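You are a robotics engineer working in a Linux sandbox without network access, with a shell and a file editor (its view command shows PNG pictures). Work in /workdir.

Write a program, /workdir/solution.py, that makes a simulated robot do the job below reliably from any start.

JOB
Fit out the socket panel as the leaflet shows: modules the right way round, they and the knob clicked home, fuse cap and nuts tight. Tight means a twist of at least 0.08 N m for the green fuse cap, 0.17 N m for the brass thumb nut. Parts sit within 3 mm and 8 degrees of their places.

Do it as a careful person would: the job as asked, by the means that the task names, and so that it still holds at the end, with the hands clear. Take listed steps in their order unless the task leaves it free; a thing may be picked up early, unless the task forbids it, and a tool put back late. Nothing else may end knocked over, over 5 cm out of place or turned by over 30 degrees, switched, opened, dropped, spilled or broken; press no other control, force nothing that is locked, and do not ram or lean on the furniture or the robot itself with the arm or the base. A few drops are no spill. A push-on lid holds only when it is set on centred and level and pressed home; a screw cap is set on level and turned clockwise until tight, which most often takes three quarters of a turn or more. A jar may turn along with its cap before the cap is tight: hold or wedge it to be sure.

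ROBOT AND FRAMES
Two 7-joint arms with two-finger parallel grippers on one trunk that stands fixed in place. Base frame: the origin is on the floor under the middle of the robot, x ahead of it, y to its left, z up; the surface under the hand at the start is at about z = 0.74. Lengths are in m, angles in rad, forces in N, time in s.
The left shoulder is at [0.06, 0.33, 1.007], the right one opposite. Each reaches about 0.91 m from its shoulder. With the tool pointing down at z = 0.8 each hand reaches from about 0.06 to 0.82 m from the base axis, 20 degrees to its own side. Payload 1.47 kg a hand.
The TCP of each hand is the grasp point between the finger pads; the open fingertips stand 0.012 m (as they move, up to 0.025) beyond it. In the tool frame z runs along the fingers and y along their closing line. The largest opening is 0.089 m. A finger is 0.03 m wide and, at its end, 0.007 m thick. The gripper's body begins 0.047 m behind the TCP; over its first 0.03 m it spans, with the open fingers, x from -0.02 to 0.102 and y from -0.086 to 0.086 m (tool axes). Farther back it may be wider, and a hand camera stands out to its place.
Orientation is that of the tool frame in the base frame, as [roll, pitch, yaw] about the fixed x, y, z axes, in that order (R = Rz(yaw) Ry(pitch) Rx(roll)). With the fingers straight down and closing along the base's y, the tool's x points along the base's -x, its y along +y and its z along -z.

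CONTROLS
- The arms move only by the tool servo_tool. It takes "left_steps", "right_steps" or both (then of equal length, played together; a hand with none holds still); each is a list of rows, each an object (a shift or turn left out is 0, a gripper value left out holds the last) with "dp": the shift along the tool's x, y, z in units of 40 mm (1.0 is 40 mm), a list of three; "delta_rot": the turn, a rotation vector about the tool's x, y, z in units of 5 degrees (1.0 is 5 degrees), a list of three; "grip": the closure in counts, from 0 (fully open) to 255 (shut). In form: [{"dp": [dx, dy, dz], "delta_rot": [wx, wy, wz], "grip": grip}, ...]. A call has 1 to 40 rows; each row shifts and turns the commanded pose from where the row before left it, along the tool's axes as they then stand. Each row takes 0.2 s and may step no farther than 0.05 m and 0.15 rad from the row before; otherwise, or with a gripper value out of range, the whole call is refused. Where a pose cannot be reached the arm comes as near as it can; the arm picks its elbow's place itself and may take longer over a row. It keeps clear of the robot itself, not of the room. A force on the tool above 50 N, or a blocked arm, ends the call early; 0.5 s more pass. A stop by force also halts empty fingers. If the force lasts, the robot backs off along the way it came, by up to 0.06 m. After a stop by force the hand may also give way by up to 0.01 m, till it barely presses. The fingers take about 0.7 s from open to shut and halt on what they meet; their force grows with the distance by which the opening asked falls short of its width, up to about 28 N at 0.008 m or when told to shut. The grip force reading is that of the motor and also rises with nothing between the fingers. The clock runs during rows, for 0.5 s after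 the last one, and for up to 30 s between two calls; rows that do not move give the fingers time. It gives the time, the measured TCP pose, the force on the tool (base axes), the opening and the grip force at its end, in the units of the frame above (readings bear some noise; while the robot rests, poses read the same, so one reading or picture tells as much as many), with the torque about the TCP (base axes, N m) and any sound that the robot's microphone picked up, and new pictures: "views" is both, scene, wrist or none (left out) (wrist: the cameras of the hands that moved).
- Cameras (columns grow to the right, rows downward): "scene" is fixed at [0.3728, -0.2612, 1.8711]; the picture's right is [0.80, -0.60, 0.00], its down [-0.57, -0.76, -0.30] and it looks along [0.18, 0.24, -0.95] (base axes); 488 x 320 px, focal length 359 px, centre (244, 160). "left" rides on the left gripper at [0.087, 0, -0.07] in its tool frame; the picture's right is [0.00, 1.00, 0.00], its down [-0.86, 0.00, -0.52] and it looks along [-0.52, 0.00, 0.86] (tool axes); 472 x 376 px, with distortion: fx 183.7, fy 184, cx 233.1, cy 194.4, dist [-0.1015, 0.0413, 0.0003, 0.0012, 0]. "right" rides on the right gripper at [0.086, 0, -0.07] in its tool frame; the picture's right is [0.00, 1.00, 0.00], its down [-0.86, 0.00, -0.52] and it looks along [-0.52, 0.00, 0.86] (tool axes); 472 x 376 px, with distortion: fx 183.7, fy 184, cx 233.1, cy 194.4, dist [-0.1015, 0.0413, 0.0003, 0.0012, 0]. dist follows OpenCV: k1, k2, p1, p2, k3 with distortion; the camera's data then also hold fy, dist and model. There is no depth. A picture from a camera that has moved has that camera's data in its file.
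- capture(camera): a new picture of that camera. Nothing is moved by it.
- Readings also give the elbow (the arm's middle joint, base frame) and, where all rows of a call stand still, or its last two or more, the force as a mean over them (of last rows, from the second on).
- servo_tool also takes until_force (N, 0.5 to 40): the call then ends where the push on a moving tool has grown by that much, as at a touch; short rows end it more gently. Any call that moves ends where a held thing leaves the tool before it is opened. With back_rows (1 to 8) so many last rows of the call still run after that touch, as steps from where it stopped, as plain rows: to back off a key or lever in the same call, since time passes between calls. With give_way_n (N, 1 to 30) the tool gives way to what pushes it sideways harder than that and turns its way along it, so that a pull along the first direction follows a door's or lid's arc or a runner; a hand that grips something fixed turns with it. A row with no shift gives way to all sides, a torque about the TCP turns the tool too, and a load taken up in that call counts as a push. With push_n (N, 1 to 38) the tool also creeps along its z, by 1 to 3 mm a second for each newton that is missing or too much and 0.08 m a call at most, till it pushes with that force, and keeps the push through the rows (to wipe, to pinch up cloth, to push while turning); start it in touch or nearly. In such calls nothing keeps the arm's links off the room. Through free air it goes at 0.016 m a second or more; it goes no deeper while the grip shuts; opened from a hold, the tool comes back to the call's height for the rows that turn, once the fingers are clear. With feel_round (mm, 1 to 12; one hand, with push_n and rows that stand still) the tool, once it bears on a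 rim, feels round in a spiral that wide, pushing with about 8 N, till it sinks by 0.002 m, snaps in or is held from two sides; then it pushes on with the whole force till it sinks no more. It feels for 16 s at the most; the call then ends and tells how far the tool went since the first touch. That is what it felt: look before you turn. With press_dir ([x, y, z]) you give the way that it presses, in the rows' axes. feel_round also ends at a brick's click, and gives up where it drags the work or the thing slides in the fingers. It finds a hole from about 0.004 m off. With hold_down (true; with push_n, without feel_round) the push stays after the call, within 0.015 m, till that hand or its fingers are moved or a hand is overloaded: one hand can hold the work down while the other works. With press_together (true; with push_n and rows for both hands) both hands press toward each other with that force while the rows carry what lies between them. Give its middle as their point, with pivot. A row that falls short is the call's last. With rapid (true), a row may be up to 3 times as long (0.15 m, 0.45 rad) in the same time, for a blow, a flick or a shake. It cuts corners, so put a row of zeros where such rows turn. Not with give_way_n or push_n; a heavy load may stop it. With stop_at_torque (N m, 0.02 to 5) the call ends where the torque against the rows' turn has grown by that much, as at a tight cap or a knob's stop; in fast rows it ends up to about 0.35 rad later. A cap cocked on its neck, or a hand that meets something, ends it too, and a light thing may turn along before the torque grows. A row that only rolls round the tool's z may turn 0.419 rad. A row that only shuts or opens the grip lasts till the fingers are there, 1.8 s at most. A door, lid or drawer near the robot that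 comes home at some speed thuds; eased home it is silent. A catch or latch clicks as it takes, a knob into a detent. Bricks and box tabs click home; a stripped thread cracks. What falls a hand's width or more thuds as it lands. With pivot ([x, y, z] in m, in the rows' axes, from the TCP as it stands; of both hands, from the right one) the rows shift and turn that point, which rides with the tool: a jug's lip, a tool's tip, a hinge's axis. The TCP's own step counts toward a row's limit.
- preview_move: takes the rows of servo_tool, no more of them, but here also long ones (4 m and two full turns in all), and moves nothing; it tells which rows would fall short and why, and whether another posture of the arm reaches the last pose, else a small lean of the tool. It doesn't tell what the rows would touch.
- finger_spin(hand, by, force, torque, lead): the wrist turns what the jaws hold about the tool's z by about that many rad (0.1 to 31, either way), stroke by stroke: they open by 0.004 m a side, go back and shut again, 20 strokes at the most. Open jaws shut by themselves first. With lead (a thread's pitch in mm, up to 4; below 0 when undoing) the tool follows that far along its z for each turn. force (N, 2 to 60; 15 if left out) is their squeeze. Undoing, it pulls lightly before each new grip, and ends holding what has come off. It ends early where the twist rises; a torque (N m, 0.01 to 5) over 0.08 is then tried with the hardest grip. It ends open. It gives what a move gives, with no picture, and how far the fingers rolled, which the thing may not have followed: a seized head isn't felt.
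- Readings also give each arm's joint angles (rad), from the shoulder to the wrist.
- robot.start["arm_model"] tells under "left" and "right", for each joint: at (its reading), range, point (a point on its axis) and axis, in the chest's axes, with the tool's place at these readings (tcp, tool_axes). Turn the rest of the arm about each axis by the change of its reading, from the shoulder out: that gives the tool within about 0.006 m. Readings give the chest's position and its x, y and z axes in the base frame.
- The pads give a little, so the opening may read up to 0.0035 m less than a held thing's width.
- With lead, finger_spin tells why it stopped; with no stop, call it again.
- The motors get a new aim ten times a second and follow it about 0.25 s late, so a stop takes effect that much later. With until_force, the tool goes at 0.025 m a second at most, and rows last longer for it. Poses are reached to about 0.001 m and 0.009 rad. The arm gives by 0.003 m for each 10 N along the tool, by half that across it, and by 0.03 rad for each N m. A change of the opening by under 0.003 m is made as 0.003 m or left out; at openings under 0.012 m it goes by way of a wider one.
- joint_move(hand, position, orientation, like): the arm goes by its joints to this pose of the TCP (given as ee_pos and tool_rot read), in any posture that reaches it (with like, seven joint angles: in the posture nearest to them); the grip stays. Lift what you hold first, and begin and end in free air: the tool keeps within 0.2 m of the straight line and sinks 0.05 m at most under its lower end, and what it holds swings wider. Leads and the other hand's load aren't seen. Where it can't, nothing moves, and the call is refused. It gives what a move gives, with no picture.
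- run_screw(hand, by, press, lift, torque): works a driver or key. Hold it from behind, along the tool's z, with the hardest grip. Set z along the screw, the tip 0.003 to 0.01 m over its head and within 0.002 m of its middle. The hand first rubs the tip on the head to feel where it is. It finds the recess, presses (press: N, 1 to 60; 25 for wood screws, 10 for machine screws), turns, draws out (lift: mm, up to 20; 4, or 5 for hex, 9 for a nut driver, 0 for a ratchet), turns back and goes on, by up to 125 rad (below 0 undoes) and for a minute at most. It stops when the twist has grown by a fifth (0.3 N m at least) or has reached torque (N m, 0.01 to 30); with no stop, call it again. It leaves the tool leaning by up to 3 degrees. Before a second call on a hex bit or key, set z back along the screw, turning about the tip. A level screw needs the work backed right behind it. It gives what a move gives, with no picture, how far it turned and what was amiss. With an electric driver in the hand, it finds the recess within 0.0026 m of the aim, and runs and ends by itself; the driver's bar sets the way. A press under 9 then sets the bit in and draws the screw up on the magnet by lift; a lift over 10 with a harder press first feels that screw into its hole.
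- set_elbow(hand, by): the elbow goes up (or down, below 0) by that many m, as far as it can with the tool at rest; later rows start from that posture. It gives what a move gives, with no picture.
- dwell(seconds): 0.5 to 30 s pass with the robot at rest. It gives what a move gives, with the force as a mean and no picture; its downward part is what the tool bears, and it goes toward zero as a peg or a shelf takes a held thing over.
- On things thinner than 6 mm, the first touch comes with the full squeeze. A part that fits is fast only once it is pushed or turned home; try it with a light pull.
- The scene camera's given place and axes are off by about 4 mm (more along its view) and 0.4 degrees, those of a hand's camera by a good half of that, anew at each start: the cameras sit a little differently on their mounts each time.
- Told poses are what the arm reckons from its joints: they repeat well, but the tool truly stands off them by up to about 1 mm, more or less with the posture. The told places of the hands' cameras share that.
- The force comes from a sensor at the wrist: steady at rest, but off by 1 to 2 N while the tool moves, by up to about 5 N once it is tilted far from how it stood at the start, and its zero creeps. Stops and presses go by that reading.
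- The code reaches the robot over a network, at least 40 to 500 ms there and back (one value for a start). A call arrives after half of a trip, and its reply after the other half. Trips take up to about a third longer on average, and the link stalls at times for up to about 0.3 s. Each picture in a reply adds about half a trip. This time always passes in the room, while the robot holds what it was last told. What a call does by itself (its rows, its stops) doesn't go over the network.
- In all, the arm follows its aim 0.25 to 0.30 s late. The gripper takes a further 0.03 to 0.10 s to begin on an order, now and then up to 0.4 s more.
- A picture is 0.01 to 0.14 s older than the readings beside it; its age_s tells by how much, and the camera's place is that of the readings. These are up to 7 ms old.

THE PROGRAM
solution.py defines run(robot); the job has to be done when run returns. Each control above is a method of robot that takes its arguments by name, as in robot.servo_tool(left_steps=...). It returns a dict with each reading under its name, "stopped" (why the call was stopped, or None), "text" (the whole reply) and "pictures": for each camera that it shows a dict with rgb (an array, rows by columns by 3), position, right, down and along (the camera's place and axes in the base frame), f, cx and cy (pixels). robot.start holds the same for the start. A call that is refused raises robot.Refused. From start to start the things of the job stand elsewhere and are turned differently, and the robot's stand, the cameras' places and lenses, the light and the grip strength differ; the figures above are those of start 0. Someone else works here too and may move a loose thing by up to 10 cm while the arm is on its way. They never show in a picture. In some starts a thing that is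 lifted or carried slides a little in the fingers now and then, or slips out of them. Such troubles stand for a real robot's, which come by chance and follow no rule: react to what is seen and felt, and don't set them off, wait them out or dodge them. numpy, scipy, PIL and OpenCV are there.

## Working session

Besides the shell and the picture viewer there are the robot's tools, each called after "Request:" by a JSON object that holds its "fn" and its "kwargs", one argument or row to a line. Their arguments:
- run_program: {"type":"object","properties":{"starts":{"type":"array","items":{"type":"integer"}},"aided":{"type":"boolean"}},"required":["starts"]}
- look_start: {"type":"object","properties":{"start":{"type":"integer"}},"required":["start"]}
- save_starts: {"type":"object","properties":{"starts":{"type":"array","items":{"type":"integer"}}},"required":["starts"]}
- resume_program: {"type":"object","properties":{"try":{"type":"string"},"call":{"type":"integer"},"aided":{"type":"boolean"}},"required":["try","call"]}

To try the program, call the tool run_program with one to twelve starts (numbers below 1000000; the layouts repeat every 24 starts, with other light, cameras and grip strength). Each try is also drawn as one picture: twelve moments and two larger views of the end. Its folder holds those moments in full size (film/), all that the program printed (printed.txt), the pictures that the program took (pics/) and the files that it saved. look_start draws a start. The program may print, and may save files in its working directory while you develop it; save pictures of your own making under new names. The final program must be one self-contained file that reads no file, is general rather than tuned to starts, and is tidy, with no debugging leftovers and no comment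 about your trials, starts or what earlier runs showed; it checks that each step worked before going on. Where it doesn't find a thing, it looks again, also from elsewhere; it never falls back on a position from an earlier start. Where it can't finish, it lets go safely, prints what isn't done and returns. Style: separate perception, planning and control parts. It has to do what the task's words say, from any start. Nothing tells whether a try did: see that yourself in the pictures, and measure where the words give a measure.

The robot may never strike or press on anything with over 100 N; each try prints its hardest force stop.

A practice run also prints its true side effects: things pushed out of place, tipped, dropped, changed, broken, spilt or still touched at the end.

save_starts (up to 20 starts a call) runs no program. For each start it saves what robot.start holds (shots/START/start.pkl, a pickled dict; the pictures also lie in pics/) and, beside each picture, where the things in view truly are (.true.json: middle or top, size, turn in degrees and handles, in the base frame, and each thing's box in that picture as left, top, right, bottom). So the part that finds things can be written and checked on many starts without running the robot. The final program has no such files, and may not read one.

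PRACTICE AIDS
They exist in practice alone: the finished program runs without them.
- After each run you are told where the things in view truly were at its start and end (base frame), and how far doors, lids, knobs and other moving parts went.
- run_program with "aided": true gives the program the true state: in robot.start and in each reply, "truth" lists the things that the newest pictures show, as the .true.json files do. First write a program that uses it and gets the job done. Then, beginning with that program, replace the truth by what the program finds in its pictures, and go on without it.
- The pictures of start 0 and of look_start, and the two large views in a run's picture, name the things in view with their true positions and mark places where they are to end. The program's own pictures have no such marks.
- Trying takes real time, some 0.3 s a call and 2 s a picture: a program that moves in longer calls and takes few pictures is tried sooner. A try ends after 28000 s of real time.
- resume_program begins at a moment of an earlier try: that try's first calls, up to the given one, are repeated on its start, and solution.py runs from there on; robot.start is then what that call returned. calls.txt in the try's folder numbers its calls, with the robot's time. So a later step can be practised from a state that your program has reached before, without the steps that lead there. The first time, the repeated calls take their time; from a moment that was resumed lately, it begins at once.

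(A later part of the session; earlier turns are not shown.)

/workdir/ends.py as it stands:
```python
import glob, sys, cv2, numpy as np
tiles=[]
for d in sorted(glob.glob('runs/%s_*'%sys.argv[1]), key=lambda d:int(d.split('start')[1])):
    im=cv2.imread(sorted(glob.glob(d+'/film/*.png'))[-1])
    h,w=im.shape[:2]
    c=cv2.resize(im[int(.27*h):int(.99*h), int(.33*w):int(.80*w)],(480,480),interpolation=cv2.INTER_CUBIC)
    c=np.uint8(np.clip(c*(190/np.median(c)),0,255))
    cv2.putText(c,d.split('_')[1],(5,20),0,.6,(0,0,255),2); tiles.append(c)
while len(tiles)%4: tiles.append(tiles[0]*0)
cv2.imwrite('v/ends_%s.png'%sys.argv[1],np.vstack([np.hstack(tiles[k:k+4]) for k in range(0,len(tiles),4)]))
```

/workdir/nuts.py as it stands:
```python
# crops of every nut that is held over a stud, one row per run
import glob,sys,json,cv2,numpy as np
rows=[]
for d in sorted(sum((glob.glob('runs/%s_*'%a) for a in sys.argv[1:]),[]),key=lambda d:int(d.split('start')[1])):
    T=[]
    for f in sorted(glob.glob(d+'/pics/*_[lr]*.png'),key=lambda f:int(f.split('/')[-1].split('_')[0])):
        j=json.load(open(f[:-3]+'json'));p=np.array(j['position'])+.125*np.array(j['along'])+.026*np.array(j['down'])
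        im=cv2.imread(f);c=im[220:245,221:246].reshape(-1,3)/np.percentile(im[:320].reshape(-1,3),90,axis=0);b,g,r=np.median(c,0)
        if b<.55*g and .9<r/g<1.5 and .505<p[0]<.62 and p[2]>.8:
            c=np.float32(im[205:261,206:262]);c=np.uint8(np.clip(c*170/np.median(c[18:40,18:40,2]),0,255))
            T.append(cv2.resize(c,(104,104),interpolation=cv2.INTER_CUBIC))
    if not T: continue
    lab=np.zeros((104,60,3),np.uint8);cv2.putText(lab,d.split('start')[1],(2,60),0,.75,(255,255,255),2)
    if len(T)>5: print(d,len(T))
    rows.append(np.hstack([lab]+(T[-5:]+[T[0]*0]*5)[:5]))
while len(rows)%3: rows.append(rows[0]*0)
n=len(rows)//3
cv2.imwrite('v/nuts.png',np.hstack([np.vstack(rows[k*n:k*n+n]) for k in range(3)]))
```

Request:
{"fn": "run_program", "kwargs": {
  "starts": [144,145,146,147,148,149,150,151]
}}

```text
start 144: the program ran to its end; ended at 1581 s after 939 calls; force stops 0; side effects: none; picture: runs/041_start144/film.png
truly, at the start (base frame, m): white cartridge fuse middle [0.719, 0.272, 0.76], turned 122.0 degrees; narrow cover plate middle [0.682, -0.01, 0.756], turned -90.0 degrees; wide cover plate middle [0.762, -0.01, 0.756], turned -90.0 degrees; white socket module middle [0.443, -0.286, 0.756], turned -91.0 degrees; white socket module middle [0.586, -0.395, 0.756], turned -94.0 degrees; white socket module middle [0.613, -0.328, 0.756], turned -126.0 degrees; grey charger module middle [0.624, -0.466, 0.756], turned -134.0 degrees; blue timer module middle [0.685, -0.307, 0.761], turned -82.0 degrees; white switch module middle [0.454, 0.239, 0.757], turned -102.0 degrees; white switch module middle [0.532, 0.363, 0.751], turned 172.0 degrees; white switch module middle [0.584, 0.215, 0.751], turned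 62.0 degrees; white switch module middle [0.61, 0.349, 0.751], turned 48.0 degrees; red switch module middle [0.637, 0.28, 0.757], turned -94.0 degrees; amber pilot light middle [0.388, 0.081, 0.749], turned 170.0 degrees; black timer knob middle [0.685, -0.397, 0.748], turned 81.0 degrees; green fuse cap middle [0.765, 0.337, 0.754], turned 122.0 degrees
truly, at the end (base frame, m): narrow cover plate middle [0.529, -0.03, 0.774], turned -90.0 degrees; wide cover plate middle [0.596, -0.029, 0.774], turned -90.0 degrees; white socket module middle [0.596, -0.001, 0.77], turned -90.0 degrees; white socket module middle [0.596, -0.115, 0.77], turned -90.0 degrees; white socket module middle [0.596, -0.058, 0.77], turned -90.0 degrees; grey charger module middle [0.596, -0.172, 0.77], turned -90.0 degrees; blue timer module middle [0.596, 0.056, 0.775], turned -90.0 degrees; white switch module middle [0.529, -0.172, 0.772], turned -90.0 degrees; white switch module middle [0.529, -0.058, 0.771], turned -90.0 degrees; white switch module middle [0.529, -0.115, 0.771], turned -90.0 degrees; white switch module middle [0.529, -0.001, 0.771], turned -90.0 degrees; red switch module middle [0.529, 0.113, 0.771], turned -90.0 degrees; amber pilot light middle [0.529, 0.056, 0.771], turned 90.0 degrees; black timer knob middle [0.596, 0.056, 0.795], turned 110.0 degrees; green fuse cap middle [0.596, 0.113, 0.793], turned 114.0 degrees; brass thumb nut middle [0.529, -0.22, 0.784], turned 58.0 degrees
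Trying again: the right arm was stopped (right hand): the held thing left the tool.
Trying again: the left arm was stopped in row 1 (left hand): the held thing left the tool.
The panel is fitted out.

start 145: the program ran to its end; ended at 1462 s after 834 calls; force stops 0; side effects: none; picture: runs/041_start145/film.png
truly, at the start (base frame, m): white cartridge fuse middle [0.767, 0.285, 0.76], turned 85.0 degrees; narrow cover plate middle [0.7, -0.03, 0.756], turned -90.0 degrees; wide cover plate middle [0.78, -0.03, 0.756], turned -90.0 degrees; white socket module middle [0.48, -0.328, 0.756], turned -71.0 degrees; white socket module middle [0.54, -0.409, 0.756], turned -101.0 degrees; white socket module middle [0.613, -0.317, 0.756], turned -90.0 degrees; grey charger module middle [0.544, -0.511, 0.756], turned -131.0 degrees; blue timer module middle [0.621, -0.383, 0.761], turned -109.0 degrees; white switch module middle [0.509, 0.284, 0.757], turned -66.0 degrees; white switch module middle [0.584, 0.383, 0.751], turned -106.0 degrees; white switch module middle [0.602, 0.227, 0.751], turned 45.0 degrees; white switch module middle [0.647, 0.343, 0.757], turned -74.0 degrees; red switch module middle [0.667, 0.213, 0.751], turned -172.0 degrees; amber pilot light middle [0.649, 0.038, 0.749], turned -135.0 degrees; black timer knob middle [0.621, -0.443, 0.748], turned 95.0 degrees; green fuse cap middle [0.626, 0.291, 0.754], turned -22.0 degrees
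truly, at the end (base frame, m): narrow cover plate middle [0.529, -0.03, 0.774], turned -90.0 degrees; wide cover plate middle [0.596, -0.03, 0.774], turned -90.0 degrees; white socket module middle [0.596, -0.001, 0.77], turned -90.0 degrees; white socket module middle [0.596, -0.115, 0.77], turned -90.0 degrees; white socket module middle [0.596, -0.058, 0.77], turned -90.0 degrees; grey charger module middle [0.596, -0.172, 0.77], turned -90.0 degrees; blue timer module middle [0.596, 0.056, 0.775], turned -90.0 degrees; white switch module middle [0.529, -0.115, 0.771], turned -90.0 degrees; white switch module middle [0.529, -0.001, 0.771], turned -90.0 degrees; white switch module middle [0.529, -0.172, 0.771], turned -90.0 degrees; white switch module middle [0.529, -0.058, 0.771], turned -90.0 degrees; red switch module middle [0.529, 0.113, 0.771], turned -90.0 degrees; amber pilot light middle [0.529, 0.056, 0.771], turned -45.0 degrees; black timer knob middle [0.596, 0.056, 0.795], turned 139.0 degrees; green fuse cap middle [0.596, 0.113, 0.793], turned -26.0 degrees; brass thumb nut middle [0.596, -0.22, 0.784], turned 151.0 degrees
Trying again: the socket is not where it was.
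Trying again: the right arm was stopped (right hand): the held thing left the tool.
The panel is fitted out.

start 146: the program ran to its end; ended at 1478 s after 846 calls; force stops 0; side effects: none; picture: runs/041_start146/film.png
truly, at the start (base frame, m): white cartridge fuse middle [0.715, 0.233, 0.76], turned 111.0 degrees; narrow cover plate middle [0.7, -0.08, 0.756], turned -90.0 degrees; wide cover plate middle [0.78, -0.08, 0.756], turned -90.0 degrees; white socket module middle [0.412, -0.363, 0.756], turned -85.0 degrees; white socket module middle [0.511, -0.346, 0.756], turned -93.0 degrees; white socket module middle [0.602, -0.387, 0.756], turned -57.0 degrees; grey charger module middle [0.604, -0.492, 0.756], turned 145.0 degrees; blue timer module middle [0.671, -0.395, 0.761], turned -95.0 degrees; white switch module middle [0.466, 0.2, 0.757], turned -127.0 degrees; white switch module middle [0.48, 0.306, 0.751], turned 81.0 degrees; white switch module middle [0.537, 0.192, 0.751], turned 48.0 degrees; white switch module middle [0.683, 0.297, 0.751], turned 69.0 degrees; red switch module middle [0.642, 0.195, 0.751], turned 48.0 degrees; amber pilot light middle [0.42, 0.302, 0.749], turned -114.0 degrees; black timer knob middle [0.725, -0.496, 0.748], turned -1.0 degrees; green fuse cap middle [0.86, 0.179, 0.754], turned -61.0 degrees
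truly, at the end (base frame, m): narrow cover plate middle [0.529, -0.08, 0.774], turned -90.0 degrees; wide cover plate middle [0.596, -0.08, 0.774], turned -90.0 degrees; white socket module middle [0.596, -0.108, 0.77], turned -90.0 degrees; white socket module middle [0.596, -0.051, 0.77], turned -90.0 degrees; white socket module middle [0.596, -0.165, 0.77], turned -90.0 degrees; grey charger module middle [0.596, -0.222, 0.77], turned -90.0 degrees; blue timer module middle [0.596, 0.006, 0.775], turned -90.0 degrees; white switch module middle [0.529, -0.222, 0.772], turned -90.0 degrees; white switch module middle [0.529, -0.108, 0.771], turned -90.0 degrees; white switch module middle [0.529, -0.165, 0.771], turned -90.0 degrees; white switch module middle [0.529, -0.051, 0.772], turned -89.0 degrees; red switch module middle [0.529, 0.063, 0.771], turned -90.0 degrees; amber pilot light middle [0.529, 0.006, 0.771], turned 76.0 degrees; black timer knob middle [0.596, 0.006, 0.795], turned -16.0 degrees; green fuse cap middle [0.596, 0.063, 0.793], turned -131.0 degrees; brass thumb nut middle [0.529, -0.27, 0.784], turned 91.0 degrees
Trying again: the socket is not where it was.
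The panel is fitted out.

start 147: the program ran to its end; ended at 1461 s after 819 calls; force stops 0; side effects: none; picture: runs/041_start147/film.png
truly, at the start (base frame, m): narrow cover plate middle [0.695, 0.105, 0.756], turned -88.0 degrees; wide cover plate middle [0.775, 0.108, 0.756], turned -88.0 degrees; white socket module middle [0.507, -0.144, 0.756], turned -55.0 degrees; white socket module middle [0.454, -0.247, 0.756], turned -128.0 degrees; white socket module middle [0.599, -0.161, 0.756], turned 80.0 degrees; grey charger module middle [0.622, -0.246, 0.756], turned 148.0 degrees; blue timer module middle [0.69, -0.151, 0.761], turned -53.0 degrees; white switch module middle [0.456, 0.296, 0.757], turned -61.0 degrees; white switch module middle [0.474, 0.391, 0.757], turned -57.0 degrees; white switch module middle [0.577, 0.404, 0.757], turned -92.0 degrees; white switch module middle [0.521, 0.463, 0.757], turned -78.0 degrees; red switch module middle [0.643, 0.379, 0.757], turned -98.0 degrees; amber pilot light middle [0.516, 0.343, 0.749], turned -21.0 degrees; black timer knob middle [0.672, -0.357, 0.748], turned -67.0 degrees; green fuse cap middle [0.771, 0.465, 0.754], turned -35.0 degrees; brass thumb nut middle [0.775, -0.157, 0.746], turned 74.0 degrees
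truly, at the end (base frame, m): narrow cover plate middle [0.529, 0.119, 0.774], turned -90.0 degrees; wide cover plate middle [0.596, 0.119, 0.774], turned -90.0 degrees; white socket module middle [0.596, 0.148, 0.77], turned -90.0 degrees; white socket module middle [0.596, 0.091, 0.77], turned -90.0 degrees; white socket module middle [0.596, 0.035, 0.77], turned -90.0 degrees; grey charger module middle [0.596, -0.023, 0.77], turned -90.0 degrees; blue timer module middle [0.596, 0.206, 0.775], turned -90.0 degrees; white switch module middle [0.529, -0.022, 0.772], turned -90.0 degrees; white switch module middle [0.529, 0.035, 0.771], turned -90.0 degrees; white switch module middle [0.529, 0.092, 0.771], turned -90.0 degrees; white switch module middle [0.529, 0.149, 0.771], turned -90.0 degrees; red switch module middle [0.529, 0.262, 0.771], turned -90.0 degrees; amber pilot light middle [0.529, 0.206, 0.771], turned 118.0 degrees; black timer knob middle [0.595, 0.206, 0.795], turned -81.0 degrees; green fuse cap middle [0.596, 0.263, 0.793], turned -43.0 degrees; brass thumb nut middle [0.596, -0.07, 0.784], turned 144.0 degrees
Trying again: the timer knob is not where it was.
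The panel is fitted out.

start 148: the program ran to its end; ended at 1444 s after 797 calls; force stops 1, the hardest at 50 N; side effects: none; picture: runs/041_start148/film.png
truly, at the start (base frame, m): white cartridge fuse middle [0.716, 0.175, 0.76], turned 93.0 degrees; narrow cover plate middle [0.684, -0.076, 0.756], turned -89.0 degrees; wide cover plate middle [0.764, -0.075, 0.756], turned -89.0 degrees; white socket module middle [0.521, -0.377, 0.756], turned -112.0 degrees; white socket module middle [0.434, -0.34, 0.756], turned -4.0 degrees; white socket module middle [0.588, -0.384, 0.756], turned -90.0 degrees; grey charger module middle [0.568, -0.537, 0.756], turned -9.0 degrees; blue timer module middle [0.67, -0.389, 0.761], turned -89.0 degrees; white switch module middle [0.401, 0.067, 0.757], turned -113.0 degrees; white switch module middle [0.428, 0.125, 0.757], turned -55.0 degrees; white switch module middle [0.499, 0.224, 0.751], turned -134.0 degrees; white switch module middle [0.518, 0.284, 0.757], turned -91.0 degrees; red switch module middle [0.643, 0.182, 0.751], turned -29.0 degrees; amber pilot light middle [0.782, 0.2, 0.749], turned -2.0 degrees; black timer knob middle [0.66, -0.48, 0.748], turned -65.0 degrees; green fuse cap middle [0.765, 0.272, 0.754], turned -169.0 degrees
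truly, at the end (base frame, m): narrow cover plate middle [0.529, -0.08, 0.774], turned -90.0 degrees; wide cover plate middle [0.596, -0.08, 0.774], turned -90.0 degrees; white socket module middle [0.596, -0.108, 0.77], turned -90.0 degrees; white socket module middle [0.596, -0.051, 0.77], turned -90.0 degrees; white socket module middle [0.596, -0.165, 0.77], turned -90.0 degrees; grey charger module middle [0.596, -0.222, 0.77], turned -90.0 degrees; blue timer module middle [0.596, 0.006, 0.775], turned -90.0 degrees; white switch module middle [0.529, -0.222, 0.771], turned -90.0 degrees; white switch module middle [0.529, -0.165, 0.771], turned -90.0 degrees; white switch module middle [0.529, -0.108, 0.771], turned -90.0 degrees; white switch module middle [0.529, -0.051, 0.771], turned -90.0 degrees; red switch module middle [0.529, 0.063, 0.771], turned -90.0 degrees; amber pilot light middle [0.529, 0.006, 0.771], turned -72.0 degrees; black timer knob middle [0.596, 0.006, 0.795], turned -20.0 degrees; green fuse cap middle [0.596, 0.063, 0.793], turned 167.0 degrees; brass thumb nut middle [0.529, -0.27, 0.784], turned 32.0 degrees
Trying again: the right arm was stopped (right hand): the held thing left the tool.
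The panel is fitted out.

start 149: the program ran to its end; ended at 1398 s after 797 calls; force stops 0; side effects: none; picture: runs/041_start149/film.png
truly, at the start (base frame, m): narrow cover plate middle [0.707, 0.022, 0.756], turned -87.0 degrees; wide cover plate middle [0.787, 0.026, 0.756], turned -87.0 degrees; white socket module middle [0.549, -0.291, 0.756], turned -103.0 degrees; white socket module middle [0.437, -0.413, 0.756], turned -31.0 degrees; white socket module middle [0.621, -0.252, 0.756], turned -180.0 degrees; grey charger module middle [0.694, -0.441, 0.756], turned 176.0 degrees; blue timer module middle [0.688, -0.239, 0.761], turned -147.0 degrees; white switch module middle [0.425, 0.228, 0.757], turned -88.0 degrees; white switch module middle [0.518, 0.4, 0.751], turned -109.0 degrees; white switch module middle [0.575, 0.298, 0.757], turned -65.0 degrees; white switch module middle [0.491, 0.284, 0.751], turned -102.0 degrees; red switch module middle [0.696, 0.323, 0.757], turned -110.0 degrees; amber pilot light middle [0.878, 0.324, 0.749], turned -122.0 degrees; black timer knob middle [0.559, -0.376, 0.748], turned 83.0 degrees; green fuse cap middle [0.918, 0.372, 0.754], turned 175.0 degrees; brass thumb nut middle [0.675, -0.299, 0.746], turned 83.0 degrees
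truly, at the end (base frame, m): narrow cover plate middle [0.529, 0.021, 0.774], turned -90.0 degrees; wide cover plate middle [0.596, 0.02, 0.774], turned -90.0 degrees; white socket module middle [0.596, 0.049, 0.77], turned -90.0 degrees; white socket module middle [0.596, -0.065, 0.77], turned -90.0 degrees; white socket module middle [0.596, -0.008, 0.77], turned -90.0 degrees; grey charger module middle [0.596, -0.122, 0.77], turned -90.0 degrees; blue timer module middle [0.596, 0.106, 0.775], turned -90.0 degrees; white switch module middle [0.529, -0.122, 0.771], turned -90.0 degrees; white switch module middle [0.529, 0.049, 0.771], turned -90.0 degrees; white switch module middle [0.529, -0.008, 0.771], turned -90.0 degrees; white switch module middle [0.529, -0.065, 0.771], turned -90.0 degrees; red switch module middle [0.529, 0.163, 0.771], turned -90.0 degrees; amber pilot light middle [0.529, 0.106, 0.771], turned -46.0 degrees; black timer knob middle [0.596, 0.106, 0.795], turned 129.0 degrees; green fuse cap middle [0.596, 0.163, 0.793], turned 79.0 degrees; brass thumb nut middle [0.529, -0.17, 0.784], turned 90.0 degrees
The panel is fitted out.

start 150: the program ran to its end; ended at 1644 s after 787 calls; force stops 0; side effects: none; picture: runs/041_start150/film.png
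truly, at the start (base frame, m): narrow cover plate middle [0.707, 0.025, 0.756], turned -95.0 degrees; wide cover plate middle [0.787, 0.017, 0.756], turned -95.0 degrees; white socket module middle [0.509, -0.241, 0.756], turned -102.0 degrees; white socket module middle [0.397, -0.272, 0.756], turned -92.0 degrees; white socket module middle [0.581, -0.297, 0.756], turned -114.0 degrees; grey charger module middle [0.591, -0.406, 0.756], turned 95.0 degrees; blue timer module middle [0.669, -0.226, 0.761], turned -76.0 degrees; white switch module middle [0.406, 0.242, 0.757], turned -68.0 degrees; white switch module middle [0.418, 0.444, 0.751], turned -102.0 degrees; white switch module middle [0.52, 0.323, 0.757], turned -86.0 degrees; white switch module middle [0.622, 0.389, 0.757], turned -101.0 degrees; red switch module middle [0.729, 0.298, 0.751], turned 133.0 degrees; amber pilot light middle [0.466, 0.185, 0.749], turned -100.0 degrees; black timer knob middle [0.781, -0.339, 0.748], turned 118.0 degrees; green fuse cap middle [0.719, 0.415, 0.754], turned 67.0 degrees; brass thumb nut middle [0.681, -0.294, 0.746], turned 123.0 degrees
truly, at the end (base frame, m): narrow cover plate middle [0.529, 0.02, 0.774], turned -90.0 degrees; wide cover plate middle [0.597, 0.02, 0.774], turned -90.0 degrees; white socket module middle [0.596, 0.049, 0.77], turned -90.0 degrees; white socket module middle [0.596, -0.008, 0.77], turned -90.0 degrees; white socket module middle [0.596, -0.065, 0.77], turned -90.0 degrees; grey charger module middle [0.596, -0.122, 0.77], turned -90.0 degrees; blue timer module middle [0.596, 0.106, 0.775], turned -90.0 degrees; white switch module middle [0.529, -0.122, 0.771], turned -90.0 degrees; white switch module middle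 [0.529, -0.008, 0.771], turned -90.0 degrees; white switch module middle [0.529, -0.065, 0.771], turned -90.0 degrees; white switch module middle [0.529, 0.049, 0.772], turned -90.0 degrees; red switch module middle [0.529, 0.163, 0.771], turned -90.0 degrees; amber pilot light middle [0.529, 0.106, 0.771], turned 75.0 degrees; black timer knob middle [0.596, 0.106, 0.795], turned -179.0 degrees; green fuse cap middle [0.596, 0.163, 0.793], turned 89.0 degrees; brass thumb nut middle [0.529, -0.17, 0.784], turned 124.0 degrees
Trying again: the white switch is not where it was.
The panel is fitted out.

start 151: the program ran to its end; ended at 1555 s after 873 calls; force stops 0; side effects: none; picture: runs/041_start151/film.png
truly, at the start (base frame, m): narrow cover plate middle [0.687, 0.012, 0.756], turned -88.0 degrees; wide cover plate middle [0.767, 0.015, 0.756], turned -88.0 degrees; white socket module middle [0.448, -0.202, 0.756], turned -114.0 degrees; white socket module middle [0.498, -0.376, 0.756], turned -92.0 degrees; white socket module middle [0.609, -0.268, 0.756], turned -119.0 degrees; grey charger module middle [0.644, -0.425, 0.756], turned -51.0 degrees; blue timer module middle [0.692, -0.257, 0.761], turned -95.0 degrees; white switch module middle [0.48, 0.267, 0.757], turned -85.0 degrees; white switch module middle [0.428, 0.382, 0.751], turned -64.0 degrees; white switch module middle [0.541, 0.291, 0.751], turned 60.0 degrees; white switch module middle [0.536, 0.365, 0.757], turned -125.0 degrees; red switch module middle [0.711, 0.268, 0.751], turned -31.0 degrees; amber pilot light middle [0.446, 0.187, 0.749], turned 150.0 degrees; black timer knob middle [0.759, -0.357, 0.748], turned 139.0 degrees; green fuse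 cap middle [0.703, 0.399, 0.754], turned 104.0 degrees; brass thumb nut middle [0.777, -0.242, 0.746], turned 67.0 degrees
truly, at the end (base frame, m): narrow cover plate middle [0.529, 0.02, 0.774], turned -90.0 degrees; wide cover plate middle [0.596, 0.021, 0.774], turned -90.0 degrees; white socket module middle [0.596, 0.049, 0.77], turned -90.0 degrees; white socket module middle [0.596, -0.065, 0.77], turned -90.0 degrees; white socket module middle [0.596, -0.008, 0.77], turned -90.0 degrees; grey charger module middle [0.596, -0.122, 0.77], turned -90.0 degrees; blue timer module middle [0.596, 0.106, 0.775], turned -90.0 degrees; white switch module middle [0.529, -0.122, 0.771], turned -89.0 degrees; white switch module middle [0.529, -0.008, 0.771], turned -90.0 degrees; white switch module middle [0.529, -0.065, 0.772], turned -90.0 degrees; white switch module middle [0.529, 0.049, 0.771], turned -90.0 degrees; red switch module middle [0.529, 0.163, 0.771], turned -89.0 degrees; amber pilot light middle [0.529, 0.106, 0.771], turned -74.0 degrees; black timer knob middle [0.596, 0.106, 0.795], turned -175.0 degrees; green fuse cap middle [0.596, 0.163, 0.793], turned 112.0 degrees; brass thumb nut middle [0.529, -0.17, 0.784], turned 73.0 degrees
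The panel is fitted out.
```

```bash
cd /workdir && md5sum solution.py && python3 nuts.py 041; python3 ends.py 041; ls v | tail -5
```

```text
82f277c8fcc142f2b3ce102b476258ea  solution.py
s1.txt
s2.txt
s83.png
s90.png
s90b.png
```

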